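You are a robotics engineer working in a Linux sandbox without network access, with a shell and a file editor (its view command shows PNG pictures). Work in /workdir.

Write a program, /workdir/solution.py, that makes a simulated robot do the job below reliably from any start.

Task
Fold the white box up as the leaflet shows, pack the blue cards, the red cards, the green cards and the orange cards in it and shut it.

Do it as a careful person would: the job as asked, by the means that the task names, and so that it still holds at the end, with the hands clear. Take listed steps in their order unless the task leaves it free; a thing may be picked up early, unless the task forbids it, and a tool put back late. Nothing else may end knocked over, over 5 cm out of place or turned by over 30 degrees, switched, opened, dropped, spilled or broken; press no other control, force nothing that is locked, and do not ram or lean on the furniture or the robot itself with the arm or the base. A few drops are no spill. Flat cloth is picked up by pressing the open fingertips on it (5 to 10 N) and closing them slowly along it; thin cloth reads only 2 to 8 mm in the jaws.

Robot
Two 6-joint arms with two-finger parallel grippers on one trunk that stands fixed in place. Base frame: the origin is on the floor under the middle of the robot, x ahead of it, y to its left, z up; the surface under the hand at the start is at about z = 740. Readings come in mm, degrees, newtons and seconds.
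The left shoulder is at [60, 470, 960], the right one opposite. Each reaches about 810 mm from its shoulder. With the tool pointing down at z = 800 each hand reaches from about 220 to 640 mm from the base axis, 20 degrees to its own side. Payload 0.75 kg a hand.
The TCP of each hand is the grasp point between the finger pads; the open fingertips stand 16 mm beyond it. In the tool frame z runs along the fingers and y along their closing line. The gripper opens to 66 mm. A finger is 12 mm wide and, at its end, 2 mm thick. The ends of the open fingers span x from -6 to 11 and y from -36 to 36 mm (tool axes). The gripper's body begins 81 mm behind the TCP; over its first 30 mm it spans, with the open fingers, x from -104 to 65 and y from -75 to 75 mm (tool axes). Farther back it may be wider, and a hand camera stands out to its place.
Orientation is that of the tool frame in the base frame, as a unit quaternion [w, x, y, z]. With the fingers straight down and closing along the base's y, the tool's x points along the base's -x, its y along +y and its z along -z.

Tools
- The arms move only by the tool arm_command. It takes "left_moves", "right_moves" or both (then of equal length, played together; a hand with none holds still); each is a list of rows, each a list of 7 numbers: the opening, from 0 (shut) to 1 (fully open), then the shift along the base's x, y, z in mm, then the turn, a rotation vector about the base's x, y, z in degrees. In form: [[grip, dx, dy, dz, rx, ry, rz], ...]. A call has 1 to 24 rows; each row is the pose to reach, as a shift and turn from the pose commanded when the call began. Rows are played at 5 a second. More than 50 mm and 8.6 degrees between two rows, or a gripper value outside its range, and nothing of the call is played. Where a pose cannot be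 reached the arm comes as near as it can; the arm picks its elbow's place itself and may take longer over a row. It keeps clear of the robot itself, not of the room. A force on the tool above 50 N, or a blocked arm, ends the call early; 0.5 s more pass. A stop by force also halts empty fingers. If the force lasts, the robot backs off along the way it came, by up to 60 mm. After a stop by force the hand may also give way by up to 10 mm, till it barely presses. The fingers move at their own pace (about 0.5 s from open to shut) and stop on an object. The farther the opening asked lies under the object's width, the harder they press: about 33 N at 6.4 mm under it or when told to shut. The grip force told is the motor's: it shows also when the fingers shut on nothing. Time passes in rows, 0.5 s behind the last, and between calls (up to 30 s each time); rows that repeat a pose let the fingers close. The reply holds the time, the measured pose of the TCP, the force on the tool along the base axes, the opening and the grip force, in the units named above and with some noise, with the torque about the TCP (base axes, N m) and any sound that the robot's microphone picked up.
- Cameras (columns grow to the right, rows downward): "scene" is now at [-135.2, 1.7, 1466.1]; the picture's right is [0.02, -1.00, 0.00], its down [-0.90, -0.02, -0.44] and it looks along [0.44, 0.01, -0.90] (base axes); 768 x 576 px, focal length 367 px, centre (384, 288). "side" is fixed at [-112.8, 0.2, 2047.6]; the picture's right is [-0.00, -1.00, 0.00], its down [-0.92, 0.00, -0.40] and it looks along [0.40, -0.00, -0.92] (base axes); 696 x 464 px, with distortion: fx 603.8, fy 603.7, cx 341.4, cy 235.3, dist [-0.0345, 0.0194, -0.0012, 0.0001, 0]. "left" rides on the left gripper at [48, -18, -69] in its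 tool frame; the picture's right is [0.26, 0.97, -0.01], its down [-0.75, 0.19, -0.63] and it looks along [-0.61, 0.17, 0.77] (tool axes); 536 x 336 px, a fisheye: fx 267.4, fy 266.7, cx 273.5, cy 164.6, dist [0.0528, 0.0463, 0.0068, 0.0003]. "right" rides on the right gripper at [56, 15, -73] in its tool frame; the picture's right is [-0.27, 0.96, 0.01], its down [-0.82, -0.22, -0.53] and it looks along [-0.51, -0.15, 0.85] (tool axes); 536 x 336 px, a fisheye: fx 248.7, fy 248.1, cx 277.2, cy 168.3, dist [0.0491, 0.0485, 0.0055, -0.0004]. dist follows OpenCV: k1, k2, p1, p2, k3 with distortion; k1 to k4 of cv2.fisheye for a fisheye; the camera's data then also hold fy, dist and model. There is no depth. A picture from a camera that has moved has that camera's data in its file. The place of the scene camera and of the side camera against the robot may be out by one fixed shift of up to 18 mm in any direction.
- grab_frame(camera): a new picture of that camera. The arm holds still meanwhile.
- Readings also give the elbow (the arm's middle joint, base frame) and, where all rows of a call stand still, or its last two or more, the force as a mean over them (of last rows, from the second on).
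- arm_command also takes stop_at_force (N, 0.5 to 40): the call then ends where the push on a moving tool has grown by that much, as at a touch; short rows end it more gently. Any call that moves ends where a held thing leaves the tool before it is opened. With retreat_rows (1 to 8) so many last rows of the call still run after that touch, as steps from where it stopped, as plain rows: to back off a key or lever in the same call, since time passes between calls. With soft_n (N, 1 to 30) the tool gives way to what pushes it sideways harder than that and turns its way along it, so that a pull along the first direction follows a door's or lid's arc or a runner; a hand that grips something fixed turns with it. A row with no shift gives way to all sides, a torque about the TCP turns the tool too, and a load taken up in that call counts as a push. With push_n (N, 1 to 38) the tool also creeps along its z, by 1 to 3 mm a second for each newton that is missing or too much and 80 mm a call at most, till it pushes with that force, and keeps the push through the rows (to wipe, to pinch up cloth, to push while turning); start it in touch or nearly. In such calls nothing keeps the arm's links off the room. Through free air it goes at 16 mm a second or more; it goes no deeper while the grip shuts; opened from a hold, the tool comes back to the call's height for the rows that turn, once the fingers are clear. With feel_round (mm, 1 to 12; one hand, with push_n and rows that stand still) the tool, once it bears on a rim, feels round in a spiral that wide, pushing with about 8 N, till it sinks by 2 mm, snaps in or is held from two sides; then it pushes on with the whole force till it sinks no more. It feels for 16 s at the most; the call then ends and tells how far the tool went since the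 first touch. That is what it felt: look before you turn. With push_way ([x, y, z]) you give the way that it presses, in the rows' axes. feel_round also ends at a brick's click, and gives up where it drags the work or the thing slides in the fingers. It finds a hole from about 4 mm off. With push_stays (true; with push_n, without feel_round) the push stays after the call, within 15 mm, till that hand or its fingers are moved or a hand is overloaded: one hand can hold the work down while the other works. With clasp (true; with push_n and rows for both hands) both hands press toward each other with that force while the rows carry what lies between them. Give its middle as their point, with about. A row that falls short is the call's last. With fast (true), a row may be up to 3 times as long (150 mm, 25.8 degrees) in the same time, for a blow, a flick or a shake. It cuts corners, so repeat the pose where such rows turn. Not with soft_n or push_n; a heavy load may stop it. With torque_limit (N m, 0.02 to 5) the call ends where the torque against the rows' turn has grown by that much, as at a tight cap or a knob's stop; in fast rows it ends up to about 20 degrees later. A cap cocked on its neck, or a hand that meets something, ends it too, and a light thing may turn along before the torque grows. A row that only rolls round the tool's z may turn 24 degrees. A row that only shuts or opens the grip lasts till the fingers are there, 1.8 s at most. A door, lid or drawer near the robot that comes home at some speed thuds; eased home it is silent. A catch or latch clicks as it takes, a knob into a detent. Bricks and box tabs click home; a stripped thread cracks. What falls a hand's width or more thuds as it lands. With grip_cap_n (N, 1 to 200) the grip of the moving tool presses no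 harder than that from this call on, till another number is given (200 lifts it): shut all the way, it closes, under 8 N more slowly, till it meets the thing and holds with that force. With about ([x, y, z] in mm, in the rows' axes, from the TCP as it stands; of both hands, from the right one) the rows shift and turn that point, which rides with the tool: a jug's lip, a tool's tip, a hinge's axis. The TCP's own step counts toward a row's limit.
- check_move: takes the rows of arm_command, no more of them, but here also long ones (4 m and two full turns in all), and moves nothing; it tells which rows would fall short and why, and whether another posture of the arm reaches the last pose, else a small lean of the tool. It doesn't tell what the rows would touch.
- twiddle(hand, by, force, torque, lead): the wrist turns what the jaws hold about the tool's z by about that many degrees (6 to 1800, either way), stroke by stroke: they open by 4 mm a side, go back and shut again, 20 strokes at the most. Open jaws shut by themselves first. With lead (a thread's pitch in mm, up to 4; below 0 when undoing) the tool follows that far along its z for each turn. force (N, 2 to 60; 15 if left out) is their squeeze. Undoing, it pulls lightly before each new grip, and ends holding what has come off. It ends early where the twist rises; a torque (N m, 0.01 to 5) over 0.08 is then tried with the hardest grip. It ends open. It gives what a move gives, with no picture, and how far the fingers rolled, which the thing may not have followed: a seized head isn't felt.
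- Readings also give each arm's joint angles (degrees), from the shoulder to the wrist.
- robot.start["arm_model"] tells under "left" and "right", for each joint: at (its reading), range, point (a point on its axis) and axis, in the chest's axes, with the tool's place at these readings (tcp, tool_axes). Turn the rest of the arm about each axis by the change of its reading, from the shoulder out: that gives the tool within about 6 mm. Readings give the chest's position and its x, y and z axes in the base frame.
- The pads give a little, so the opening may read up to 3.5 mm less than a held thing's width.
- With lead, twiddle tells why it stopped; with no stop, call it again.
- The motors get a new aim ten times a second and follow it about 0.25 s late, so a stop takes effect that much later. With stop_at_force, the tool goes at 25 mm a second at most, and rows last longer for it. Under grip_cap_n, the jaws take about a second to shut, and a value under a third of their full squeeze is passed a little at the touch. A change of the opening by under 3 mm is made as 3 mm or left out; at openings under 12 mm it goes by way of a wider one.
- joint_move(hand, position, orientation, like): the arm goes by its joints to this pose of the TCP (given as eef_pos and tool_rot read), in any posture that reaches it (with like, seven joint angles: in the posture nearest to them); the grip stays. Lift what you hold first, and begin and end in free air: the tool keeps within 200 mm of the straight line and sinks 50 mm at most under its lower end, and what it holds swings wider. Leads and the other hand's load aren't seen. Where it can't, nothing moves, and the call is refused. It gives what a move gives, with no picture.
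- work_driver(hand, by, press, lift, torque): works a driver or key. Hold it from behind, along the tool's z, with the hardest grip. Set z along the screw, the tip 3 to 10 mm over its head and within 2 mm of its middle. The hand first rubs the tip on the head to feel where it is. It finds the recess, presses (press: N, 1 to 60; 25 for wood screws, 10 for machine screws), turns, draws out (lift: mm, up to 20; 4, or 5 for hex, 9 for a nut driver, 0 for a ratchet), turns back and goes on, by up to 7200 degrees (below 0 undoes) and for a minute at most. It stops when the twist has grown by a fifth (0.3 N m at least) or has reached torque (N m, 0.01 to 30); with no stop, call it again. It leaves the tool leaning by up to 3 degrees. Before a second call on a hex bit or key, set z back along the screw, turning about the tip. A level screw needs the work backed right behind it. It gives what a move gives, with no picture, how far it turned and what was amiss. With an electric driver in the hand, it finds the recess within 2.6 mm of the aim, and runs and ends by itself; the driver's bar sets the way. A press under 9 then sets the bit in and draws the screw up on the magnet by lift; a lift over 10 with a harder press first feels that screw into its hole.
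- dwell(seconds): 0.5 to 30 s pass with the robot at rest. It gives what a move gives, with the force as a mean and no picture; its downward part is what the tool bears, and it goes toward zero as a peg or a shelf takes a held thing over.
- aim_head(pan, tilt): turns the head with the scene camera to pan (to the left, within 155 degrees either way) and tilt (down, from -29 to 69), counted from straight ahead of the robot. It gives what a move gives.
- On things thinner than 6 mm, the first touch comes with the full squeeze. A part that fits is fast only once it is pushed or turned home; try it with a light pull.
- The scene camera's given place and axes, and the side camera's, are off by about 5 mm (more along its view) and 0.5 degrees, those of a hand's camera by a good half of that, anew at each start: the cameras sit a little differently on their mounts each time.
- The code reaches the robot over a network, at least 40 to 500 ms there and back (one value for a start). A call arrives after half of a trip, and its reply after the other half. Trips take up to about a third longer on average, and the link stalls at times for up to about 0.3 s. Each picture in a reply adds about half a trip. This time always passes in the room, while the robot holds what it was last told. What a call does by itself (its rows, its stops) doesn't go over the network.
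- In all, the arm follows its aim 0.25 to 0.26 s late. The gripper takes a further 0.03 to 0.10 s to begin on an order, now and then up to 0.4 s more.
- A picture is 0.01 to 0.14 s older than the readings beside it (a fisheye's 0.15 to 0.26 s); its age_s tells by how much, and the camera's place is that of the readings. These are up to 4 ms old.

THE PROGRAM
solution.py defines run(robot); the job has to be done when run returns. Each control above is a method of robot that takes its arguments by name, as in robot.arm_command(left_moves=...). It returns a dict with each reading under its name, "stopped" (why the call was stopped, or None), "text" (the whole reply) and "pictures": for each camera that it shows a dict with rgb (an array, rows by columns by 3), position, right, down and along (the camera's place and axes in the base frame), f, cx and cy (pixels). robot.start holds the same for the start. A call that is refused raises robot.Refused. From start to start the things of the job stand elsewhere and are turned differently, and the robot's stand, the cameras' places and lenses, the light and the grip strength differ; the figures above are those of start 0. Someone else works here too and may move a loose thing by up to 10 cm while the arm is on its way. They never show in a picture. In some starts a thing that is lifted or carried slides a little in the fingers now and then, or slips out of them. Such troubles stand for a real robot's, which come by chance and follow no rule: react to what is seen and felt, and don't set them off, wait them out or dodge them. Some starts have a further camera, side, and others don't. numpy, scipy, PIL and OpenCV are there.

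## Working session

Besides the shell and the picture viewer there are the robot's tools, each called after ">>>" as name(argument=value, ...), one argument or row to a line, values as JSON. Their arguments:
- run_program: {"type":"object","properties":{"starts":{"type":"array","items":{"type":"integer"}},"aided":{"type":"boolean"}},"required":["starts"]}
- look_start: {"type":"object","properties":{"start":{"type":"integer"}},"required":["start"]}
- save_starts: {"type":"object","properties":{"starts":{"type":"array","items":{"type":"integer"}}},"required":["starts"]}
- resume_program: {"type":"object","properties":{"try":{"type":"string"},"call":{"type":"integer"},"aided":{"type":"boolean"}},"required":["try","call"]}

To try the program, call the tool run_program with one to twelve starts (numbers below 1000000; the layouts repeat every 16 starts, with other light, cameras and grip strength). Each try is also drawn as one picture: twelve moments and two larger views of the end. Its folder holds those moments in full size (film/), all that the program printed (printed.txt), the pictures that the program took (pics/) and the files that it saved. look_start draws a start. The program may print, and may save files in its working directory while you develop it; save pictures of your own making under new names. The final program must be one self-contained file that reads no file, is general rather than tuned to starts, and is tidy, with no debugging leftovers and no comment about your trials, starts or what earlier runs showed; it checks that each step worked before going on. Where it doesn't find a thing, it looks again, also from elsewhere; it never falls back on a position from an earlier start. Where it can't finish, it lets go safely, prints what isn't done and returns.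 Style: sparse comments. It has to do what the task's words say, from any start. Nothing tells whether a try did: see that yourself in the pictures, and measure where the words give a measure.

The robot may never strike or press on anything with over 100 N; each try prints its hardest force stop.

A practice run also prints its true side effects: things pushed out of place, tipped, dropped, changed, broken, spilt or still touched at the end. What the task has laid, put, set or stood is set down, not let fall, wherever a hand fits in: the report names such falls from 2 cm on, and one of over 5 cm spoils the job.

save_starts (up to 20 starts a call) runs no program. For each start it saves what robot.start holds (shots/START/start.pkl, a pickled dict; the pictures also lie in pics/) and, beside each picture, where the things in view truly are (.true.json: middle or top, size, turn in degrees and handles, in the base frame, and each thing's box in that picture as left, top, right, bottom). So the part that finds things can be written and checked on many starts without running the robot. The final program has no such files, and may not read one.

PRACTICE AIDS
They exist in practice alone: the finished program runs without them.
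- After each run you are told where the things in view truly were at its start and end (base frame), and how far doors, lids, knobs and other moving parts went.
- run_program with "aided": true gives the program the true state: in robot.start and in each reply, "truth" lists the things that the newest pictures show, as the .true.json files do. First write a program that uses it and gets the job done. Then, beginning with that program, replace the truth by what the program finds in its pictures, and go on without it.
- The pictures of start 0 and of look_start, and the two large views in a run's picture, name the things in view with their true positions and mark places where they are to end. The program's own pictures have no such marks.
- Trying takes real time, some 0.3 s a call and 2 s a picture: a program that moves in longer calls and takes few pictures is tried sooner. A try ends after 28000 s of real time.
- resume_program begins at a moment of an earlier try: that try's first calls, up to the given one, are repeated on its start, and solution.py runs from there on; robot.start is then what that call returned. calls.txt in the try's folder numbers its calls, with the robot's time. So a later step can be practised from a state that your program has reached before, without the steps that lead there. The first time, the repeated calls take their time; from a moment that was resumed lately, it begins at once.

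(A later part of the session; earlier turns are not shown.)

```bash
cd /workdir && for f in e4 e6 e8 e9 e13 e14 e15 e16 e17 e18 e22 e20; do echo "#### $f"; cat dev/$f.py; done
```

```text
#### e4
def main(job, resumed):
    rig = job.rig
    L, F = job.lid_arm, job.front_arm
    CHEAT(job)
    if resumed == 'cal': drag(job, 415, -75); CHEAT(job); CKPT(job, 'placed')
    rig.move({F: [job.aim((150, -100, 90), (-8, -22, 90), 24)]})
    hold(job, L, (-45, -35), (-15, 30, 30))
    fold(job, 'far side', F, L, (6, -24, 90), -55, 49.2, 140)
    up(job, F, L); CHEAT(job)
    rig.move({F: [job.aim((100, -150, 90), (0, -15, 90), 24), job.aim((-130, -100, 90), (5, -5, 90), 24)], L: [job.aim((-45, 100, 90), (0, 28, 30), 0)]})
    hold(job, L, (55, 70), (0, 28, 30))
    fold(job, 'near side', F, L, (-6, -20, 90), 50, 49.2, 140)
    up(job, F, L); CHEAT(job)
    CKPT(job, 'sides')
    if min(job.box.angles['near side'], job.box.angles['far side']) < 50: return
    ears(job)
def ears(job):
    rig = job.rig
    L, F = job.lid_arm, job.front_arm
    for end, which, W, H, hp, hs, ws in (('near', 'front', F, L, (-86, 60), (0, 22, 90), (0, -12, 90)), ('near', 'back', L, F, (-86, -60), (0, -12, -60), (0, 30, -90)),
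                                         ('far', 'back', L, F, (90, -60), (-5, -15, -90), (-6, 40, -90)), ('far', 'front', F, L, (95, 60), (-12, 30, 90), (0, -25, 90))):
        e = 1 if which == 'back' else -1
        rig.move({W: [job.aim((ENDS[end] * 140, e * 130, 90), ws, 5)], H: [job.aim((*hp, 85), hs, 0)]})
        hold(job, H, hp, hs, 20); PIC(job, W)
        ear(job, end, which, W, ws)
        up(job, W); up(job, H); CHEAT(job); CKPT(job, end + which)
#### e6
def main(job, resumed):
    rig = job.rig
    L, F = job.lid_arm, job.front_arm
    CHEAT(job)
    ears(job, {'sides': 0, 'nearfront': 1, 'nearback': 2, 'farfront': 3}.get(resumed, 4))
    front(job); CKPT(job, 'front')
def ears(job, k):
    rig = job.rig
    L, F = job.lid_arm, job.front_arm
    for end, which, W, H, hp, hs, ws in (('near', 'front', F, L, (-88, 50), (0, 22, 90), (2, -15, 90)), ('near', 'back', L, F, (-86, -28), (0, -12, -60), (2, 35, -90)),
                                         ('far', 'front', F, L, (92, 50), (-12, 30, 70), (0, -25, 90)), ('far', 'back', L, F, (92, -25), (-5, -18, -90), (-12, 38, -90)))[k:]:
        e = 1 if which == 'back' else -1
        rig.move({W: [job.aim((ENDS[end] * 140, e * 130, 90), ws, 5)], H: [job.aim((*hp, 85), hs, 0)]})
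        hold(job, H, hp, hs, 20)
        ear(job, end, which, W, ws)
        up(job, W); up(job, H); CHEAT(job); CKPT(job, end + which)
#### e8
def main(job, resumed):
    rig = job.rig; L, F = job.lid_arm, job.front_arm
    ws = (0, -10, 0); f = -1; o = np.array([0, -1., 0]); p = 183 * o
    at = lambda q, F=(0, 0, 0), gap=64: job.aim(q, ws, gap, f, F)
    rig.move({F: [at(p + 5 * o, -4 * UP), at(p, -6 * UP - 4 * o), at(p, -6 * UP - 20 * o)], L: [L.aim] * 5 + [lean(job, L, 12 * o - 30 * UP)]}, step=4)
    for a in range(0, 31, 2):
        q, r, t = spot(job, 'inner', a * 1.2, 45.5, others=dict(front=a * .5, top=a * 1.2))
        rig.move({F: [at(q, -20 * r + min(6, a * .5) * t)]}, step=4); SHOW(job, a, F, f)
        if a in (12, 24): PIC(job, F)
    PIC(job, F)
    rig.move({F: [F.aim.moved(), at(p + 8 * o + 50 * UP), at(p + 8 * o + 5 * UP)], L: [lean(job, L, -25 * UP)]}, step=8); PIC(job, F); CKPT(job, 'broke')
#### e9
def main(job, resumed):
    rig = job.rig; L, F = job.lid_arm, job.front_arm
    ws = (0, -10, 0); f = -1; o = np.array([0, -1., 0]); p = 183 * o
    at = lambda q, F=(0, 0, 0), gap=64, ws=ws: job.aim(q, ws, gap, f, F)
    if resumed == 'broke':
        def arc(a):
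            q, r, t = spot(job, 'top', a, np.interp(a, (60, 90), (52, 40)))
            return at(q - 12 * UP, 3 * t * min(1, a / 100 + .2) - 3 * r * (a < 50), np.interp(a, (50, 90), (64, 20)), (0, np.interp(a, (50, 90), (-10, 0)), 0))
        rig.move({F: [arc(a) for a in range(20, 91, 10)]}, step=6); SHOW(job, 'up', F, f)
        def g(a, l, T):
            q, r, t = spot(job, 'front', a, 49.3, off=0)
            return job.aim(q + 28 * np.array([0, sin(l), cos(l)]), (0, l, 0), 0, 0, T * t)
        rig.move({F: [g(0, 0, 0)]}, rest=3); SHOW(job, 'grip', F); PIC(job, F)
        for a in (10, 20, 30, 50, 70, 90, 105):
            rig.move({F: [g(a, a * .12, np.interp(a, (0, 15, 35), (0, 6, 2.5)))]}, step=5); PIC(job, F); SHOW(job, a, F)
        PIC(job, 'scene'); CKPT(job, 'raised')
        rig.move({F: [g(a, a * .12, 0) for a in (90, 75, 60)]}, step=8)
        rig.move({F: [F.aim.moved(gap=40)]}, rest=2); up(job, F, h=110); PIC(job, F); SHOW(job, 'free', F)
        rig.move({F: [at([0, -160, 115], gap=0, ws=(0, -10, 0)), at([0, -145, 75], gap=0, ws=(0, -30, 0))]}); PIC(job, F); CKPT(job, 'behind')
    for a, gap, lv, T in ((50, 20, -30, 2), (70, 35, -28, 3), (90, 48, -25, 3), (105, 45, -22, 4), (120, 40, -18, 4), (135, 32, -10, 4), (150, 26, -6, 4), (165, 18, -3, 3), (180, 0, 0, 0)):
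        r, t = np.array([0, sin(a), cos(a)]), np.array([0, cos(a), -sin(a)])
        rig.move({F: [job.aim(np.array([0, -80 + a / 45, 51]) + 33 * r - 1.5 * t - [0, 4 * (a == 180), 0], (0, lv, 0), gap, f, T * t)]}, step=5, rest=2); PIC(job, F); SHOW(job, 'roll%d' % a, F, f)
    rig.move({F: [F.aim.moved(gap=30)]}, rest=3); PIC(job, F); SHOW(job, 'open', F, f)
    up(job, F); PIC(job, 'scene'); CKPT(job, 'front')
#### e13
def main(job, resumed):
    rig = job.rig; L, F = job.lid_arm, job.front_arm; f = 1
    def roof(a, u, gap, ws, T, dv=0, Fu=0):
        r, t = np.array([0, sin(a), cos(a)]), np.array([0, cos(a), -sin(a)])
        return job.aim(np.array([u, np.interp(a, (90, 180), (-82.5, -76)) + dv, 51]) + np.interp(a, (90, 180), (33, 28)) * r - 1.5 * t, ws, gap, f, T * t + [Fu, 0, 0])
    if resumed == 'behind':
        ws = (0, 22, 90); cs = (20, -25, 90)
        rig.move({L: over(job, L, job.aim((-116, 25, 6), ws, 52)), F: [job.aim((80, -150, 80), (10, -20, 90), 64, f), job.aim((80, -135, 62), cs, 64, f)]}); PIC(job, L)
        rig.move({L: [job.aim((-96, 25, 3), ws, 44, -1, -4 * UP), job.aim((-103, 25, 3), ws, 8, -1, -4 * UP), job.aim((-106.5, 25, 3), ws, 0, 0, -4 * UP), job.aim((-106.5, 25, 3), ws, 0, 0, -25 * UP)]}, step=4, rest=1); PIC(job, F); SHOW(job, 'near in', L)
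        CHEAT(job); CKPT(job, 'ready')
        for tag, aim in (('r0', job.aim((80, -115, 63), cs, 64, f)), ('r0', job.aim((80, -88, 74), cs, 64, f)), ('r50', roof(55, 80, 64, cs, 1.5)), ('r68', roof(68, 80, 64, cs, 2)), ('in', roof(68, 48, 64, cs, 2, 2, Fu=-2)), ('r88', roof(88, 48, 64, cs, 4, 2, Fu=-2)),
                         ('sw1', roof(88, 70, 64, cs, 4, 2)), ('sw2', roof(88, 76, 64, (10, -25, 45), 4, 2)), ('sw3', roof(88, 65, 64, (0, -25, 0), 4)), ('sw4', roof(88, 50, 40, (0, -25, 0), 4))):
            rig.move({F: [aim]}, step=6, rest=1); PIC(job, F); SHOW(job, tag, F, f)
        CKPT(job, 'level')
    for a, gap, lv, T in ((105, 39, -22, 8), (120, 36, -18, 9), (135, 31, -10, 7), (150, 25, -6, 5), (165, 18, -3, 3), (180, 0, 0, 0)):
        rig.move({F: [roof(a, 50, gap, (0, lv, 0), T, -4 * (a == 180))]}, step=5, rest=2); PIC(job, F); SHOW(job, 'roll%d' % a, F, f)
    rig.move({F: [F.aim.moved(gap=30)]}, rest=3); PIC(job, F); SHOW(job, 'open', F, f)
    rig.move({L: [L.aim.moved(), L.aim.moved(gap=40)]}, rest=3)
    up(job, F, L); PIC(job, 'scene'); CKPT(job, 'front')
#### e14
def main(job, resumed):
    rig = job.rig; L, F = job.lid_arm, job.front_arm; f = 1
    def roof(a, u, gap, ws, T, dv=0, Fu=0):
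        r, t = np.array([0, sin(a), cos(a)]), np.array([0, cos(a), -sin(a)])
        return job.aim(np.array([u, np.interp(a, (90, 180), (-82.5, -76)) + dv, 51]) + 33 * r - 1.5 * t, ws, gap, f, T * t + [Fu, 0, 0])
    rig.move({F: [roof(a, u, gap, (0, lv, 0), T) for a, u, gap, lv, T in ((105, 50, 39, -22, 8), (120, 45, 37, -18, 9), (135, 40, 34, -10, 7))]}, step=5); PIC(job, F); SHOW(job, 'roll', F, f)
    rig.move({F: [job.aim((20, -84, 6), (0, 0, 0), 36, -1, -3 * UP)]}, step=5); PIC(job, F); SHOW(job, 'low', F, -1)
    for g in (28, 22, 16, 10, 0):
        rig.move({F: [job.aim((20, -84 + 5 * (g == 0), 6), (0, 0, 0), g, -1)]}, step=3, rest=2); PIC(job, F); SHOW(job, g, F, -1); DBG(_S['r'][F.hand + '_finger_force'])
    CKPT(job, 'pinched')
    rig.move({F: [job.aim((20, -88, 8), (0, 0, 0), 60, -1)]}, rest=3); PIC(job, F); SHOW(job, 'open', F, f)
    up(job, F)
    rig.move({L: [L.aim.moved(), L.aim.moved(gap=40)]}, rest=3)
    up(job, L); PIC(job, 'scene'); CKPT(job, 'front')
#### e15
def main(job, resumed):
    rig = job.rig; L, F = job.lid_arm, job.front_arm; f = 1
    at = lambda z, g, T=0: job.aim((24, -78, z), (0, 0, 0), g, 0, -T * UP)
    rig.move({F: [at(6, 14), at(6, 14), at(30, 14)]}, step=6); PIC(job, F); SHOW(job, 'up', F)
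    rig.move({F: [at(30, 5)]}, rest=3); SHOW(job, 'shut', F)
    for z, T in ((28, 8), (26, 16), (23, 22), (20, 28)):
        rig.move({F: [at(z, 5, T)]}, rest=2); SHOW(job, T, F)
    rig.move({F: [at(22, 5), at(22, 40)]}, rest=3); PIC(job, F); SHOW(job, 'open', F)
    up(job, F)
    rig.move({L: [L.aim.moved(), L.aim.moved(gap=40)]}, rest=3)
    up(job, L); CHEAT(job); CKPT(job, 'front')
#### e16
def main(job, resumed):
    rig = job.rig; L, F = job.lid_arm, job.front_arm
    shift(job, 402, -170); CHEAT(job)
    rig.move({L: [job.aim((0, 330, 90), (-6, 22, -90), 24), job.aim((-130, 250, 90), (-6, 22, -90), 24)], F: [job.aim((70, 130, 90), (0, -32, 0), 0)]})
    hold(job, F, (72, 195), (0, -32, 0))
    fold(job, 'near wing', L, F, (-6, 20, -90), 8, 41.9, 172)
    up(job, F, L); PIC(job, L, F); CHEAT(job); CKPT(job, 'nearwing')
    rig.move({L: [job.aim((-20, 310, 90), (0, 10, 0), 64)], F: [job.aim((0, 120, 90), (-5, -30, 0), 0)]})
    hold(job, F, (0, 150), (-5, -30, 0))
    fold(job, 'flap', L, F, (0, 10, 0), 0, 41, 172, N=24)
    up(job, F, L); PIC(job, L, F); CHEAT(job); CKPT(job, 'flap')
#### e17
def main(job, resumed):
    rig = job.rig; L, F = job.lid_arm, job.front_arm
    hold(job, F, (0, 150), (-5, -30, 0))
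    fold(job, 'flap', L, F, (0, 10, 0), 0, 41, 172, N=26, T=5.5)
    up(job, F, L); PIC(job, L, F); CHEAT(job); CKPT(job, 'flap')
    hold(job, F, (0, -50), (0, -30, 0))
    def g(a, l, T, gap=0):
        q, r, t = spot(job, 'back', a, 202, off=0)
        return job.aim(q + 20 * np.array([0, sin(l), cos(l)]), (0, l, 0), gap, 0, T * t)
    rig.move({L: over(job, L, g(0, 0, 0, 40))}); rig.move({L: [g(0, 0, 0)]}, rest=2)
    for a in (10, 20, 30, 40, 50):
        rig.move({L: [g(a, -a * .3, 1)]}, step=10); PIC(job, L); SHOW(job, a, L)
    CKPT(job, 'lidup')
    rig.move({L: [g(a, -a * .3, 0) for a in (40, 30, 22)]}, step=10); rig.move({L: [L.aim.moved(gap=60)]}, rest=2); up(job, L, h=160); CHEAT(job); CKPT(job, 'lidfree')
#### e18
def main(job, resumed):
    rig = job.rig; L, F = job.lid_arm, job.front_arm
    if resumed == 'flap':
        rig.move({L: [job.parked(L)]}, step=35)
        shift(job, 395, -75); rig.move({F: [job.parked(F)]}, step=35); CHEAT(job)
        for c, u, level in (('blue', 40, 0), ('red', -40, 0), ('green', 40, 1), ('orange', -40, 1)):
            pack(job, c, u, level); CHEAT(job)
        shift(job, 395, -20); rig.move({F: [job.parked(F)]}, step=35); CHEAT(job)
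        CKPT(job, 'packed')
    st = (-10, -25, 0)
    rig.move({F: over(job, F, job.aim((-40, 10, 50), st, 0))}); rig.move({F: [job.aim((-40, 10, 39), st, 0), job.aim((-40, 10, 39), st, 0, 0, -18 * UP)]}, step=6); SHOW(job, 'hold', F)
    def g(a, T, gap=0):
        q, r, t = spot(job, "back", a, 202, off=0); l = -.55 * a
        return job.aim(q + 20 * np.array([0, sin(l), cos(l)]), (0, l, 0), gap, 0, T * t)
    rig.move({L: over(job, L, g(0, 0, 40))}); rig.move({L: [g(0, 0)]}, rest=2)
    for a in (20, 40, 60):
        rig.move({L: [g(a - 10, 1), g(a, 1)]}, step=12); PIC(job, F); SHOW(job, a, L)
    rig.move({L: [g(a, 0) for a in (50, 40, 30, 22)]}, step=14); rig.move({L: [L.aim.moved(gap=60)]}, rest=2); up(job, L, h=170); CHEAT(job); CKPT(job, 'lidfree')
#### e22
def between(job, a, b, back):
    y = unit(b - a); z = -unit(back - y * (y @ back))
    y = y * np.sign(np.cross(y, z) @ [-1, 1, 0])
    axes = np.array([np.cross(y, z), y, z]).T
    return Aim(job.box.pose @ frame((a + b) / 2 - axes @ TIP, axes) @ np.diag([1, np.sign(np.linalg.det(job.box.pose)), 1, 1]), norm(b - a))
def main(job, resumed):
    rig = job.rig; L, F = job.lid_arm, job.front_arm; U = 0
    if resumed == 'packed':
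        for p, q, st in (((0, 262), (0, 321), (0, -5, -90)),):
            rig.move({F: over(job, F, job.aim((-40, -20, 50), (-10, -30, 0), 0))}) 
            rig.move({F: [job.aim((-40, -20, 41), (-10, -30, 0), 0, 0, -28 * UP)]}, step=6)
            rig.move({L: over(job, L, job.aim((*p, 30), st, 0))}); rig.move({L: [job.aim((*(np.add(p, q) / 2), 30), st, 0), job.aim((*(np.array(p) * .15 + np.array(q) * .85), 17), st, 0)]}, step=8); SHOW(job, 'unbend', L); up(job, L)
        CHEAT(job); CKPT(job, 'soft')
    def g(a, T, gap=0):
        q, r, t = spot(job, "back", a, 202, U / 2, off=0); l = 20 - .7 * a
        return job.aim(q + 20 * np.array([0, sin(l), cos(l)]), (0, l, 0), gap, 0, T * t)
    def under(a, out=0):
        q, r, t = spot(job, 'back', a, 202, U, off=-1.5)
        return job.aim(q + [0, out - 4, -22], (0, 40, 0), 0)
    def lid(b, off=0): return spot(job, 'lid', b, 105, U, off=-3 - off, others=dict(back=90))
    def on(b, off=0, T=1.5):
        q, r, t = lid(b, off)
        return job.aim(q, (0, np.interp(b, (0, 90), (40, 30)), 0), 0, 0, T * t)
    wing = lambda end, b, w: spot(job, end + ' wing', w, 29, 28, -5, dict(back=90, lid=b))[0]
    straddle = lambda b, w: between(job, lid(b, 1)[0], wing('near', b, w), np.array([-.25, .1, 1]))
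    guide = lambda b, w: job.aim(wing('far', b, w), (12, -58, 0), 0)
    fs = (0, -45, 0)
    if resumed in ('packed', 'soft'):
        rig.move({L: over(job, L, g(0, 0, 44))}); rig.move({L: [g(0, 0)]}, rest=2)
        rig.move({L: [g(a, 1) for a in range(10, 61, 10)]}, step=12); SHOW(job, 'raised', L)
        rig.move({L: [g(a, 0) for a in (50, 40, 30, 22)]}, step=14); rig.move({L: [L.aim.moved(gap=60)]}, rest=2); up(job, L, h=130); SHOW(job, 'free', L)
        rig.move({L: [L.aim.moved(gap=0), under(17, 45).moved(80 * UP), under(17, 45)]})
        rig.move({L: [under(a) for a in range(17, 61, 10)]}, step=12); SHOW(job, 'a57', L)
        up(job, F); rig.move({F: [job.aim((U, -100, 85), fs, 0), job.aim((U, -95, 40), fs, 0)]}); rig.move({F: [job.aim((U, -85, 40), fs, 0)]}, step=4)
        rig.move({L: [under(a) for a in (70, 80, 88)] + [on(0, 2, 0)]}, step=12)
        rig.move({L: [on(10), on(20), on(30), on(24)]}, step=6); SHOW(job, 'broke', L); PIC(job, F); CKPT(job, 'upright')
    rig.move({L: [on(b) for b in (40, 50, 60, 66)]}, step=8); CKPT(job, 'ajar')
    if 0:
        rig.move({L: [straddle(24, 0)], F: [job.aim((U, -105, 45), fs, 0), job.aim((138, -100, 110), (10, -50, 0), 0), guide(24, 50).moved((13, 0, 0))]}, step=15); PIC(job, F, L); SHOW(job, 'open', L)
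        rig.move({L: [straddle(24, w) for w in (30, 60, 80, 103)], F: [guide(24, w) for w in (50, 60, 80, 103)]}, step=5); PIC(job, F, L); SHOW(job, 'wings', F)
        for b in (34, 44, 54):
            rig.move({L: [straddle(b, 103)], F: [guide(b, 103)]}, step=6); SHOW(job, b, F)
        PIC(job, F, L)
        rig.move({L: [straddle(54, w) for w in (70, 35, 0)] + [on(58), on(66)], F: [guide(54, 60), job.aim((135, -115, 100), fs, 0), job.aim((0, -115, 100), fs, 0)]}, step=12); SHOW(job, 'ajar', L); PIC(job, F)
        CKPT(job, 'ajar')
    rig.move({F: [job.aim((0, -120, 50), fs, 0), job.aim((0, -115, 100), fs, 0)]})
    rig.move({F: [job.aim(spot(job, 'flap', w, 28, 0, -3, dict(back=90, lid=66))[0], fs, 0) for w in (50, 75, 102)]}, step=8); SHOW(job, 'tuck', F); PIC(job, F)
    rig.move({F: [job.aim((0, -67, z), fs, 0) for z in (75, 70, 65, 61, 61, 61)], L: [on(b) for b in (70, 72, 74, 76, 78, 80)]}, step=8); SHOW(job, 'in', L); PIC(job, F)
    rig.move({F: [job.aim((0, -105, 65), fs, 0)]}, step=10)
    rig.move({L: [on(85), on(90, T=6)]}, step=4); SHOW(job, 'shut', L); PIC(job, F)
    up(job, L, F, h=130); SHOW(job, 'off', L); rig.take(rig.robot.dwell(seconds=10)); PIC(job, F, L); CHEAT(job); CKPT(job, 'shut')
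#### e20
def between(job, a, b, back):
    y = unit(b - a); z = -unit(back - y * (y @ back))
    y = y * np.sign(np.cross(y, z) @ [-1, 1, 0])
    axes = np.array([np.cross(y, z), y, z]).T
    return Aim(job.box.pose @ frame((a + b) / 2 - axes @ TIP, axes) @ np.diag([1, np.sign(np.linalg.det(job.box.pose)), 1, 1]), norm(b - a))
def main(job, resumed):
    rig = job.rig; L, F = job.lid_arm, job.front_arm; U = -68
    if resumed == 'packed':
        for p, q, st in (((80, 215), (140, 215), (-10, 15, 0)), ((-80, 215), (-140, 215), (10, 10, 0)), ((0, 262), (0, 321), (0, -5, -90))):
            rig.move({F: over(job, F, job.aim((-40, -20, 50), (-10, -30, 0), 0))}) if p[0] == 80 else 0
            rig.move({F: [job.aim((-40, -20, 41), (-10, -30, 0), 0, 0, -28 * UP)]}, step=6)
            rig.move({L: over(job, L, job.aim((*p, 30), st, 0))}); rig.move({L: [job.aim((*(np.add(p, q) / 2), 30), st, 0), job.aim((*(np.array(p) * .15 + np.array(q) * .85), 17), st, 0)]}, step=8); SHOW(job, 'unbend', L); up(job, L)
        CHEAT(job); CKPT(job, 'soft')
    def g(a, T, gap=0):
        q, r, t = spot(job, "back", a, 202, U / 2, off=0); l = 20 - .7 * a
        return job.aim(q + 20 * np.array([0, sin(l), cos(l)]), (0, l, 0), gap, 0, T * t)
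    def under(a, out=0):
        q, r, t = spot(job, 'back', a, 202, U, off=-1.5)
        return job.aim(q + [0, out - 4, -22], (0, 40, 0), 0)
    def lid(b, off=0): return spot(job, 'lid', b, 105, U, off=-3 - off, others=dict(back=90))
    def on(b, off=0, T=1.5):
        q, r, t = lid(b, off)
        return job.aim(q, (0, np.interp(b, (0, 90), (40, 30)), 0), 0, 0, T * t)
    wing = lambda end, b, w: spot(job, end + ' wing', w, 29, 28, -5, dict(back=90, lid=b))[0]
    straddle = lambda b, w: between(job, lid(b, 1)[0], wing('near', b, w), np.array([-.25, .1, 1]))
    guide = lambda b, w: job.aim(wing('far', b, w), (12, -58, 0), 0)
    fs = (0, -45, 0)
    if resumed in ('packed', 'soft'):
        rig.move({L: over(job, L, g(0, 0, 44))}); rig.move({L: [g(0, 0)]}, rest=2)
        rig.move({L: [g(a, 1) for a in range(10, 61, 10)]}, step=12); SHOW(job, 'raised', L)
        rig.move({L: [g(a, 0) for a in (50, 40, 30, 22)]}, step=14); rig.move({L: [L.aim.moved(gap=60)]}, rest=2); up(job, L, h=130); SHOW(job, 'free', L)
        rig.move({L: [L.aim.moved(gap=0), under(17, 45).moved(80 * UP), under(17, 45)]})
        rig.move({L: [under(a) for a in range(17, 61, 10)]}, step=12); SHOW(job, 'a57', L)
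        up(job, F); rig.move({F: [job.aim((U, -100, 85), fs, 0), job.aim((U, -95, 40), fs, 0)]}); rig.move({F: [job.aim((U, -85, 40), fs, 0)]}, step=4)
        rig.move({L: [under(a) for a in (70, 80, 88)] + [on(0, 2, 0)]}, step=12)
        rig.move({L: [on(10), on(20), on(30), on(24)]}, step=6); SHOW(job, 'broke', L); PIC(job, F); CKPT(job, 'upright')
    if resumed != 'ajar':
        rig.move({L: [straddle(24, 0)], F: [job.aim((U, -105, 45), fs, 0), job.aim((138, -100, 110), (10, -50, 0), 0), guide(24, 50).moved((13, 0, 0))]}, step=15); PIC(job, F, L); SHOW(job, 'open', L)
        rig.move({L: [straddle(24, w) for w in (30, 60, 80, 103)], F: [guide(24, w) for w in (50, 60, 80, 103)]}, step=5); PIC(job, F, L); SHOW(job, 'wings', F)
        for b in (34, 44, 54):
            rig.move({L: [straddle(b, 103)], F: [guide(b, 103)]}, step=6); SHOW(job, b, F)
        PIC(job, F, L)
        rig.move({L: [straddle(54, w) for w in (70, 35, 0)] + [on(58), on(66)], F: [guide(54, 60), job.aim((135, -115, 100), fs, 0), job.aim((0, -115, 100), fs, 0)]}, step=12); SHOW(job, 'ajar', L); PIC(job, F)
        CKPT(job, 'ajar')
    rig.move({F: [job.aim(spot(job, 'flap', w, 28, 0, -3, dict(back=90, lid=66))[0], fs, 0) for w in (50, 75, 102)]}, step=8); SHOW(job, 'tuck', F); PIC(job, F)
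    rig.move({F: [job.aim((0, -67, z), fs, 0) for z in (75, 70, 65, 61, 61, 61)], L: [on(b) for b in (70, 72, 74, 76, 78, 80)]}, step=8); SHOW(job, 'in', L); PIC(job, F)
    rig.move({F: [job.aim((0, -105, 65), fs, 0)]}, step=10)
    rig.move({L: [on(85), on(90, T=6)]}, step=4); SHOW(job, 'shut', L); PIC(job, F)
    up(job, L, F, h=130); SHOW(job, 'off', L); rig.take(rig.robot.dwell(seconds=10)); PIC(job, F, L); CHEAT(job); CKPT(job, 'shut')
```

```bash
cd /workdir && ls runs | tr '\n' ' '; for r in 016 018 020 021; do echo "## $r"; cut -c1-170 runs/${r}_*/log.txt | head -60; done
```

```text
002_start0 003_start0 004_start0 004_start12 004_start3 006_start0 007_start0 008_start0 009_start0 010_start0 011_start0 012_start0 013_start0 014_start0 015_start0 016_start0 017_start0 018_start0 019_start0 020_start0 021_start0 022_start0 023_start0 024_start0 025_start0 026_start0 027_start0 028_start0 029_start0 030_start0 031_start0 032_start0 033_start0 034_start0 035_start0 036_start0 037_start0 038_start0 039_start0 ## 016
41    pics | T [415, -82, 742] y-2 t0 
46 in r aim [156.7 -55.    1.9] got [154.4 -56.7   2.1] F [22.  0.  1.] g 66.0 | T [415, -82, 742] y-3 t0 
47 lifted r aim [148.7 -55.   30.4] got [145.4 -56.9  31. ] F [23.  3.  6.] g 66.0 | T [414, -82, 742] y-3 t0 Rside=37
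48 off r aim [161.7 -55.    2. ] got [160.6 -55.9   2.1] F [-1. -1.  6.] g 63.9 | T [414, -82, 742] y-3 t0 Rside=14
49 folded r aim [ 79.7 -55.   27.9] got [ 79.8 -55.5  31.8] F [8. 1. 2.] g 24.0 | T [414, -82, 742] y-3 t0 Rside=134
50 back r aim [133.7 -55.   34.5] got [133.3 -53.6  36.3] F [-9. -4.  1.] g 60.0 | T [414, -82, 742] y-3 t0 Rside=68
52    pics | T [414, -82, 742] y-3 t0 Rside=68
57 in r aim [-156.7   50.     1.6] got [-154.3   48.     1.2] F [-22.  -7.  10.] g 66.0 | T [415, -82, 742] y-3 t0 Rside=68
58 lifted r aim [-148.7   50.    30.1] got [-147.7   49.6   26.4] F [-16.   2.  -2.] g 66.0 | T [415, -81, 742] y-3 t0 Lside=31 Rside=68
59 off r aim [-161.9   50.     1.7] got [-166.5   46.9    1. ] F [-4. -8. 10.] g 64.5 | T [415, -81, 742] y-3 t0 Lside=10 Rside=68
60 folded r aim [-79.9  50.   27.6] got [-76.9  50.5  31.6] F [-6. -5.  7.] g 24.3 | T [416, -80, 742] y-3 t0 Lbe=-2 Lfe=-2 Lside=136 Rside=68
61 back r aim [-134.    50.    34.1] got [-132.9   50.    35.2] F [ 4.  5. -3.] g 60.6 | T [416, -80, 742] y-3 t0 Lside=69 Rside=68
63    pics | T [416, -81, 742] y-3 t0 Lside=69 Rside=68
63 == CKPT sides t=125 | T [416, -81, 742] y-3 t0 Lside=69 Rside=68
67    pics | T [417, -81, 742] y-3 t0 Lside=69
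68 ear0 r aim [-142.9 -111.3   32. ] got [-144.3 -111.2   30.7] F [1. 1. 2.] g 5.7 | T [417, -81, 742] y-3 t0 Lside=69
69 ear40 r aim [ -98.1 -111.3   32. ] got [ -99.  -106.5   34.2] F [-5. -2.  3.] g 20.1 | T [417, -81, 742] y-3 t0 Lbe=-9 Lfe=39 Lside=87
70 ear90 r aim [-84.4 -87.3  32. ] got [-83.6 -86.8  32.9] F [-3. -5.  2.] g 59.7 | T [417, -81, 742] y-3 t0 Lfe=92 Lside=79
71    pics | T [417, -81, 742] y-3 t0 Lfe=92 Lside=79
72 ear140 r aim [-87.2 -56.2  32. ] got [-85.7 -57.1  31.8] F [-3. -4.  2.] g 39.6 | T [417, -81, 742] y-3 t0 Lfe=135 Lside=69
73 pinch r aim [-99.9 -45.6  32. ] got [-101.4  -50.5   31.4] F [ -6. -11.   6.] g 6.6 | T [417, -81, 742] y-3 t0 Lbe=-9 Lfe=172 Lside=87
74    pics | T [417, -81, 742] y-3 t0 Lbe=-9 Lfe=172 Lside=87
75 earback r aim [-94.2 -99.   32. ] got [-94.1 -96.6  32.9] F [ 1.  5. -3.] g 58.2 | T [417, -81, 742] y-3 t0 Lfe=92 Lside=65
78    pics | T [417, -81, 742] y-3 t0 Lfe=92 Lside=65
78 == CKPT nearfront t=148 | T [417, -81, 742] y-3 t0 Lfe=92 Lside=65
83    pics | T [417, -81, 742] y-3 t0 Lfe=46 Lside=66
84 ear0 l aim [-144.8  111.3   33.5] got [-144.9  111.5   35.1] F [ 0. -1.  3.] g 3.9 | T [417, -81, 742] y-3 t0 Lfe=46 Lside=66
85 ear40 l aim [-98.4 111.3  33.5] got [-100.9  107.2   37.6] F [-7.  5.  4.] g 19.5 | T [417, -81, 742] y-3 t0 Lbe=38 Lfe=33 Lside=80
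86 ear90 l aim [-84.1  87.3  33.5] got [-84.2  88.1  33.9] F [-3.  7.  2.] g 60.3 | T [417, -81, 742] y-3 t0 Lbe=83 Lfe=42 Lside=71
87    pics | T [417, -81, 742] y-3 t0 Lbe=84 Lfe=42 Lside=70
88 ear140 l aim [-86.9  56.2  33.5] got [-85.9  58.6  32.9] F [-6.  9.  2.] g 40.2 | T [417, -81, 742] y-3 t0 Lbe=129 Lfe=45 Lside=67
89 pinch l aim [-99.6  45.6  33.5] got [-102.7   51.6   32.5] F [-9. 16.  8.] g 7.2 | T [420, -85, 742] y-5 t0 Lbe=172 Lfe=34 Lside=81
90    pics | T [420, -85, 742] y-5 t0 Lbe=172 Lfe=34 Lside=81
91 earback l aim [-92.8  99.   33.5] got [-92.8  96.6  36.1] F [ 4. -5. -4.] g 60.9 | T [420, -85, 742] y-5 t0 Lbe=92 Lfe=47 Lside=65
94    pics | T [419, -85, 742] y-5 t0 Lbe=92 Lfe=61 Lside=64
94 == CKPT nearback t=174 | T [419, -85, 742] y-5 t0 Lbe=92 Lfe=61 Lside=64
98    pics | T [419, -85, 742] y-5 t0 Lfe=62 Rside=68
99 ear0 l aim [143.4 111.3  34.2] got [143.9 109.6  43.4] F [-16.   8.   4.] g 5.1 | T [419, -85, 742] y-5 t0 Lfe=62 Rside=68
100 ear40 l aim [ 98.4 111.3  34.2] got [ 99.1 108.   40.3] F [12. -5. -3.] g 19.5 | T [419, -85, 742] y-5 t0 Lfe=62 Rbe=30 Rfe=-4 Rside=87
101 ear90 l aim [84.2 87.3 34.2] got [84.1 87.1 37.4] F [-12.   9.   2.] g 60.0 | T [419, -86, 742] y-5 t0 Lfe=62 Rbe=83 Rside=71
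102    pics | T [419, -86, 742] y-5 t0 Lfe=62 Rbe=84 Rside=70
103 ear140 l aim [86.9 56.2 34.2] got [90.2 59.3 37.6] F [-13.   9.   3.] g 40.2 | T [419, -86, 742] y-5 t0 Lfe=62 Rbe=126 Rside=62
104 pinch l aim [99.7 45.6 33.8] got [110.5  56.4  42.7] F [-8.  9.  4.] g 6.9 | T [419, -85, 742] y-5 t0 Lfe=62 Rbe=172 Rside=79
105    pics | T [419, -85, 742] y-5 t0 Lfe=62 Rbe=172 Rside=79
106 earback l aim [93.  99.  34.2] got [92.2 98.2 35.5] F [14. -8. -4.] g 60.6 | T [419, -85, 742] y-5 t0 Lfe=62 Rbe=92 Rside=67
109    pics | T [419, -85, 742] y-5 t0 Lfe=62 Rbe=92 Rside=67
109 == CKPT farback t=196 | T [419, -85, 742] y-5 t0 Lfe=62 Rbe=92 Rside=67
114    pics | T [426, -83, 742] y-6 t0 Lbe=92 Rbe=127 Rside=93
115 ear0 r aim [ 144.4 -111.3   33.1] got [ 144.3 -109.8   35.3] F [1. 0. 3.] g 3.9 | T [426, -83, 742] y-6 t0 Lbe=92 Rbe=127 Rside=93
116 ear40 r aim [  98.3 -111.3   33.1] got [  97.2 -109.    34.9] F [ 8.  3. -3.] g 19.8 | T [426, -83, 742] y-6 t0 Lbe=92 Rbe=127 Rfe=33 Rside=93
117 ear90 r aim [ 83.9 -87.3  33.1] got [ 91.4 -98.9  35.1] F [-7. -9.  3.] g 60.6 | T [424, -80, 742] y-7 t0 Lbe=92 Rbe=127 Rfe=47 Rside=93
118    pics | T [424, -80, 742] y-7 t0 Lbe=92 Rbe=127 Rfe=47 Rside=93
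118 Traceback (most recent call last):
  File "solution.py", line 746, in run
    main(job, RESUME and RESUME[0])
    ~~~~^^^^^^^^^^^^^^^^^^^^^^^^^^^
  File "solution.py", line 843, in main
    ears(job)
    ~~~~^^^^^
  File "solution.py", line 852, in ears
## 018
94    pics | T [417, -82, 742] y-3 t0 Lbe=91 Lfe=86 Lside=65 Rside=68
98 ear0 r aim [ 144.1 -111.3   33.1] got [ 144.  -110.    33.8] F [-0. -0.  2.] g 3.9 | T [417, -82, 742] y-3 t0 Rside=68
99 ear40 r aim [  98.4 -111.3   33.1] got [ 100.7 -107.7   38.8] F [ 8.  3. -0.] g 19.5 | T [417, -82, 742] y-3 t0 Lbe=91 Rbe=-6 Rfe=40 Rside=79
100 ear90 r aim [ 84.1 -87.3  33.1] got [ 84.7 -86.8  35.8] F [-8. -5.  1.] g 60.3 | T [417, -82, 742] y-4 t0 Lbe=91 Rfe=85 Rside=70
101    pics | T [417, -82, 742] y-4 t0 Lbe=91 Rfe=85 Rside=70
102 ear140 r aim [ 86.7 -56.2  33.1] got [ 89.2 -59.   35.1] F [-6. -4.  2.] g 40.5 | T [417, -82, 742] y-4 t0 Lbe=91 Rfe=128 Rside=63
103 pinch r aim [103.9 -45.8  33.1] got [109.8 -54.4  37.3] F [7. 0. 1.] g 7.5 | T [417, -82, 742] y-4 t0 Lbe=91 Rfe=172 Rside=78
104    pics | T [417, -82, 742] y-4 t0 Lbe=91 Rfe=172 Rside=78
105 earback r aim [ 94.  -99.   33.1] got [ 94.4 -97.8  33.5] F [ 5.  3. -3.] g 58.5 | T [417, -82, 742] y-4 t0 Lbe=91 Rfe=92 Rside=67
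108    pics | T [417, -82, 742] y-4 t0 Lbe=91 Rfe=92 Rside=67
108 == CKPT farfront t=199 | T [417, -82, 742] y-4 t0 Lbe=91 Rfe=92 Rside=67
113 ear0 l aim [144.4 111.3  34.1] got [141.8 110.6  32.6] F [-11.   5.   3.] g 3.9 | T [417, -82, 742] y-4 t0 Lfe=86 Rfe=92 Rside=67
114 ear40 l aim [ 98.4 111.3  34. ] got [ 99.5 107.3  40.6] F [12. -5. -2.] g 19.5 | T [417, -82, 742] y-4 t0 Lfe=86 Rbe=37 Rfe=92 Rside=83
115 ear90 l aim [84.2 87.3 34. ] got [84.6 87.9 37.3] F [-9.  9.  3.] g 60.0 | T [417, -82, 742] y-4 t0 Lfe=86 Rbe=83 Rfe=92 Rside=71
116    pics | T [417, -82, 742] y-4 t0 Lfe=86 Rbe=83 Rfe=92 Rside=70
117 ear140 l aim [87.  56.2 34. ] got [90.6 59.9 37.3] F [-10.  10.   4.] g 39.9 | T [417, -82, 742] y-4 t0 Lfe=86 Rbe=127 Rfe=92 Rside=62
118 pinch l aim [103.9  45.8  33.7] got [118.5  56.4  44.2] F [ 8. -1.  5.] g 7.5 | T [417, -82, 742] y-4 t0 Lfe=86 Rbe=172 Rfe=92 Rside=67
119    pics | T [417, -82, 742] y-4 t0 Lfe=86 Rbe=172 Rfe=92 Rside=67
120 earback l aim [92.7 99.  33.8] got [92.2 98.1 35.1] F [10. -7. -5.] g 61.2 | T [417, -82, 742] y-4 t0 Lfe=86 Rbe=92 Rfe=92 Rside=65
123    pics | T [417, -82, 742] y-4 t0 Lfe=86 Rbe=92 Rfe=92 Rside=65
123 == CKPT farback t=226 | T [417, -82, 742] y-4 t0 Lfe=86 Rbe=92 Rfe=92 Rside=65
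128 in r aim [  -0.  -183.7   -0.1] got [  -2.4 -183.3   -0.7] F [ -4. -13.   9.] g 65.4 | T [417, -82, 742] y-4 t0 Lbe=91 Lfe=86 Lside=65 Rbe=92 Rfe=92 Rside=65
129 lifted r aim [  -0.  -165.5   58.5] got [  -7.6 -145.1   60.6] F [ 0.  0. -4.] g 63.9 | T [417, -82, 742] y-3 t0 Lbe=91 Lfe=86 Lside=65 Rbe=92 Rfe=92 Rside=65 top=5
130 off r aim [  -0. -189.    0.] got [  -1.3 -191.    -0.6] F [1. 1. 6.] g 63.9 | T [417, -82, 742] y-3 t0 Lbe=91 Lfe=86 Lside=65 Rbe=92 Rfe=92 Rside=65 top=5
131    pics | T [417, -82, 742] y-3 t0 Lbe=91 Lfe=86 Lside=65 Rbe=92 Rfe=92 Rside=65 top=5
132 pre r aim [   0. -195.    4.] got [  -1.1 -195.     4.3] F [1. 1. 2.] g 0.0 | T [417, -82, 742] y-3 t0 Lbe=91 Lfe=86 Lside=65 Rbe=92 Rside=65 top=5
134 up r aim [ -0.  -85.5  90. ] got [ -1.5 -82.8  92. ] F [-5. -4.  1.] g 0.0 | T [417, -82, 742] y-3 t0 Lbe=91 Lfe=86 Lside=65 Rbe=92 Rfe=92 Rside=65 top=5
135    pics | T [417, -82, 742] y-3 t0 Lbe=91 Lfe=86 Lside=65 Rbe=92 Rfe=92 Rside=65 top=5
137    pics | T [417, -82, 742] y-3 t0 Lbe=91 Lfe=86 Lside=65 Rbe=92 Rfe=92 Rside=65 top=5
137 roll25 r aim [ -0.  -66.9  81.5] got [ -6.2 -57.5  82.2] F [-3. -2.  2.] g 9.9 | T [417, -82, 742] y-3 t0 Lbe=91 Lfe=86 Lside=65 Rbe=92 Rfe=92 Rside=65 top=5
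139    pics | T [417, -82, 742] y-3 t0 Lbe=91 Lfe=86 Lside=65 Rbe=92 Rfe=92 Rside=65 top=5
139 roll55 r aim [ -0.  -52.7  71.1] got [ -2.7 -50.6  68.4] F [-3. -3.  2.] g 29.7 | T [417, -82, 742] y-3 t0 Lbe=91 Lfe=86 Lside=65 Rbe=92 Rfe=92 Rside=65 top=5
141    pics | T [417, -82, 742] y-3 t0 Lbe=91 Lfe=86 Lside=65 Rbe=92 Rfe=92 Rside=65 top=5
141 roll90 r aim [ -0.  -45.1  52.4] got [ -1.2 -48.3  47.7] F [-3. -5.  3.] g 47.7 | T [417, -82, 742] y-3 t0 Lbe=91 Lfe=86 Lside=65 Rbe=92 Rfe=92 Rside=65 top=5
143    pics | T [417, -82, 742] y-3 t0 Lbe=91 Lfe=86 Lside=65 Rbe=92 Rfe=92 Rside=65 top=5
143 roll115 r aim [ -0.  -46.9  38.4] got [ -0.9 -53.3  33.8] F [-5. -5.  2.] g 42.0 | T [417, -82, 742] y-3 t0 Lbe=91 Lfe=86 Lside=65 Rbe=92 Rfe=92 Rside=65 top=5
145    pics | T [417, -82, 742] y-3 t0 Lbe=91 Lfe=86 Lside=65 Rbe=92 Rfe=92 Rside=65 top=5
145 roll135 r aim [ -0.  -52.6  28.7] got [  2.  -60.7  24.9] F [-5. -5.  2.] g 32.1 | T [417, -82, 742] y-3 t0 Lbe=91 Lfe=86 Lside=65 Rbe=92 Rfe=92 Rside=65 top=5
147    pics | T [417, -82, 742] y-3 t0 Lbe=91 Lfe=86 Lside=65 Rbe=92 Rfe=92 Rside=65 top=5
147 roll160 r aim [ -0.  -63.7  20.5] got [  2.3 -70.3  18.7] F [-4. -5.  1.] g 20.1 | T [417, -82, 742] y-3 t0 Lbe=91 Lfe=86 Lside=65 Rbe=92 Rfe=92 Rside=65 top=5
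149    pics | T [417, -82, 742] y-3 t0 Lbe=91 Lfe=86 Lside=65 Rbe=92 Rfe=92 Rside=65 top=5
149 roll180 r aim [ -0.  -78.5  18. ] got [  1.6 -78.6  20.4] F [-5. -5.  2.] g 0.0 | T [417, -82, 742] y-3 t0 Lbe=91 Lfe=86 Lside=65 Rbe=92 Rfe=92 Rside=65 top=5
151    pics | T [417, -82, 742] y-3 t0 Lbe=91 Lfe=86 Lside=65 Rbe=92 Rfe=92 Rside=65 top=5
151 open r aim [ -0.  -63.5  18. ] got [  0.9 -64.2  19.9] F [-1. -1. -0.] g 30.0 | T [417, -82, 742] y-3 t0 Lbe=91 Lfe=86 Lside=65 Rbe=92 Rfe=92 Rside=65 top=5
151 == CKPT front t=270 | T [417, -82, 742] y-3 t0 Lbe=91 Lfe=86 Lside=65 Rbe=92 Rfe=92 Rside=65 top=5
## 020
131 0 r aim [  -0.  -184.    -0.2] got [  -1.3 -184.1   -0.6] F [ -8. -22.   2.] g 66.0 | T [417, -83, 742] y-4 t0 Lbe=91 Lfe=86 Lside=65 Rbe=92 Rfe=92 Rside=65
132 2 r aim [  -0.  -183.9    5.7] got [  -0.4 -183.5    3.4] F [ -0. -20.  -5.] g 66.0 | T [417, -83, 742] y-3 t0 front=2
133 4 r aim [  -0.  -183.3   11.5] got [  -0.5 -183.1    9.5] F [ -2. -18.  -4.] g 66.0 | T [418, -82, 742] y-3 t0 inner=2 top=3
134 6 r aim [   0.  -182.2   17.3] got [  -0.2 -181.9   16.2] F [ -2. -18.  -2.] g 66.0 | T [418, -82, 742] y-3 t0 inner=6 top=7
135 8 r aim [   0.  -180.6   22.9] got [  -0.1 -179.3   23. ] F [ -4. -19.  -1.] g 66.0 | T [418, -82, 742] y-3 t0 inner=11 top=11
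136 10 r aim [  -0.  -178.5   28.3] got [  -0.1 -175.5   29.8] F [ -2. -17.   0.] g 66.0 | T [418, -82, 742] y-3 t0 inner=15 top=17
137 12 r aim [   0.  -175.9   33.6] got [  -0.3 -165.7   39.9] F [ -5. -16.   6.] g 65.7 | T [418, -82, 742] y-3 t0 front=-0 inner=17 top=34
139 14 r aim [   0.  -172.6   38.6] got [  -0.7 -156.2   46.7] F [ -1. -11.   6.] g 65.1 | T [418, -82, 742] y-3 t0 top=47
140 16 r aim [   0.  -169.1   43.3] got [  -0.5 -153.7   48.4] F [ 2. -8.  1.] g 64.8 | T [418, -82, 742] y-3 t0 top=50
141 18 r aim [  -0.  -165.    47.7] got [  -6.3 -144.1   50.7] F [-1. -2. -2.] g 63.9 | T [418, -82, 742] y-3 t0 inner=3 top=23
142 20 r aim [  -0.  -160.9   51.6] got [ -12.5 -136.5   53. ] F [-3. -2. -0.] g 63.9 | T [418, -82, 742] y-3 t0 
143 22 r aim [  -0.  -156.6   55.1] got [ -12.3 -136.2   55.4] F [-3. -3. -1.] g 63.9 | T [417, -82, 742] y-3 t0 
144 24 r aim [  -0.  -152.    58.3] got [ -12.7 -135.2   56.4] F [-4. -4.  1.] g 63.9 | T [417, -83, 742] y-3 t0 
146 26 r aim [  -0.  -147.2   60.9] got [ -12.8 -134.9   55.4] F [-4. -5.  2.] g 63.9 | T [417, -83, 742] y-3 t0 
147 28 r aim [   0.  -142.2   63.1] got [ -14.3 -135.8   49.1] F [-4. -4.  1.] g 63.9 | T [417, -83, 742] y-3 t0 
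148 30 r aim [  -0.  -137.2   64.8] got [ -14.2 -135.1   48.5] F [-5. -5.  1.] g 63.9 | T [417, -83, 742] y-3 t0 
151 == CKPT broke t=259 | T [417, -83, 742] y-3 t0 inner=3 Lbe=91 Lfe=86 Lside=65 Rbe=92 Rfe=92 Rside=65 top=23
## 021
152 up r aim [  -0.  -132.7   29.6] got [   4.3 -137.5   31.4] F [ -5. -10.   4.] g 21.0 | T [417, -83, 742] y-3 t0 front=5 inner=16 Lbe=91 Lfe=86 Lside=65 Rbe=92 Rfe=92 
153 grip r aim [   0.  -130.8   29.5] got [   4.2 -132.2   31.6] F [6. 4. 0.] g 1.8 | T [417, -83, 742] y-3 t0 inner=10 top=74
156 10 r aim [   0.  -129.5   38.1] got [   4.2 -129.8   40.4] F [ 4. -0. -8.] g 1.8 | T [417, -83, 742] y-3 t0 front=16 top=64
158 20 r aim [   0.  -126.7   46.3] got [   3.8 -126.4   48.8] F [ 2.  0. -8.] g 1.8 | T [417, -83, 742] y-3 t0 front=26 inner=9 top=56
160 30 r aim [  -0.  -122.4   54.1] got [   3.5 -122.9   56. ] F [ 2. -1. -7.] g 1.8 | T [417, -83, 743] y-3 t1 front=33 top=51
162 50 r aim [   0.  -110.3   67.1] got [   3.2 -112.3   66.5] F [-4. -8. -3.] g 1.8 | T [417, -83, 743] y-3 t1 front=47 inner=5 top=43
164 70 r aim [  0.  -94.3  75.5] got [  3.1 -97.5  74.7] F [-5. -8. -2.] g 1.8 | T [417, -83, 743] y-3 t1 front=65 inner=2 top=31
166 90 r aim [  0.  -76.3  78.3] got [  2.6 -81.5  76.4] F [ -6. -11.  -2.] g 1.8 | T [417, -83, 742] y-3 t0 front=83 inner=-1 top=20
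168 105 r aim [  0.  -62.6  76.4] got [  2.5 -69.7  75.2] F [ -6. -12.  -0.] g 1.8 | T [417, -83, 742] y-3 t0 front=96 inner=-3 Lfe=104 Rfe=104 top=13
169 == CKPT raised t=274 | T [417, -83, 742] y-3 t0 front=96 inner=-3 Lbe=91 Lfe=104 Lside=65 Rbe=92 Rfe=104 Rside=65 top=12
173 free r aim [  -0.1 -102.9  109.6] got [   1.6 -103.2  110.3] F [ 0.  1. -4.] g 39.9 | T [417, -83, 742] y-3 t0 front=47 inner=4 Lfe=92 Rfe=92 top=32
175 == CKPT behind t=281 | T [417, -83, 742] y-3 t0 front=47 inner=4 Lbe=91 Lfe=92 Lside=65 Rbe=92 Rfe=92 Rside=65 top=32
177 roll50 r aim [  0.  -54.6  73.3] got [  1.3 -56.4  72.5] F [-5. -5.  1.] g 20.1 | T [417, -83, 742] y-3 t0 front=92 inner=6 Lfe=110 Rfe=110 top=46
179 roll70 r aim [  0.  -48.   63.7] got [  1.3 -48.3  64.8] F [-4. -5.  5.] g 35.1 | T [417, -83, 742] y-3 t0 front=96 inner=8 Lfe=122 Lside=71 Rfe=122 Rside=70 top=52
181 roll90 r aim [  0.  -44.9  52.6] got [  1.5 -44.8  59.9] F [-8. -9. 13.] g 47.7 | T [417, -83, 742] y-3 t0 front=98 Lfe=131 Lside=75 Rfe=131 Rside=74 top=58
183 roll105 r aim [  0.  -45.1  44. ] got [  1.5 -44.2  58.9] F [-12. -13.  23.] g 44.4 | T [417, -83, 742] y-3 t0 inner=10 Lfe=132 Rfe=133
185 roll120 r aim [  0.  -48.7  35.6] got [  1.8 -43.9  58. ] F [-15. -14.  30.] g 41.4 | T [417, -83, 742] y-3 t0 Lfe=134 Rfe=134 Rside=76 top=60
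187 roll135 r aim [ -0.  -52.5  28.7] got [  2.1 -43.4  57.1] F [-13.  -9.  31.] g 31.8 | T [417, -83, 742] y-3 t0 Lfe=136 Lside=77 top=62
189 roll150 r aim [ -0.  -59.5  23.1] got [  1.8 -43.7  56.8] F [-13.  -8.  34.] g 27.3 | T [417, -83, 742] y-3 t0 Rfe=137 top=63
191 roll165 r aim [ -0.  -66.6  19.5] got [  2.  -44.1  56. ] F [-11.  -6.  34.] g 18.6 | T [417, -83, 742] y-3 t0 inner=13 Lfe=138 Rside=78
193 roll180 r aim [ -0.  -78.5  18. ] got [  2.3 -45.7  55.1] F [ 2. 12. 20.] g 0.0 | T [417, -83, 742] y-3 t0 front=90 Lfe=137 Lside=80 Rside=80 top=73
195 open r aim [ -0.  -93.2  18. ] got [  2.7 -68.5  52.2] F [-2.  5. 23.] g 29.4 | T [417, -83, 742] y-3 t0 front=64 Lfe=126 Lside=85 Rfe=126 Rside=85 top=98
197 == CKPT front t=305 | T [417, -83, 742] y-3 t0 front=54 inner=5 Lbe=91 Lfe=92 Lside=69 Rbe=92 Rfe=92 Rside=68 top=53
```

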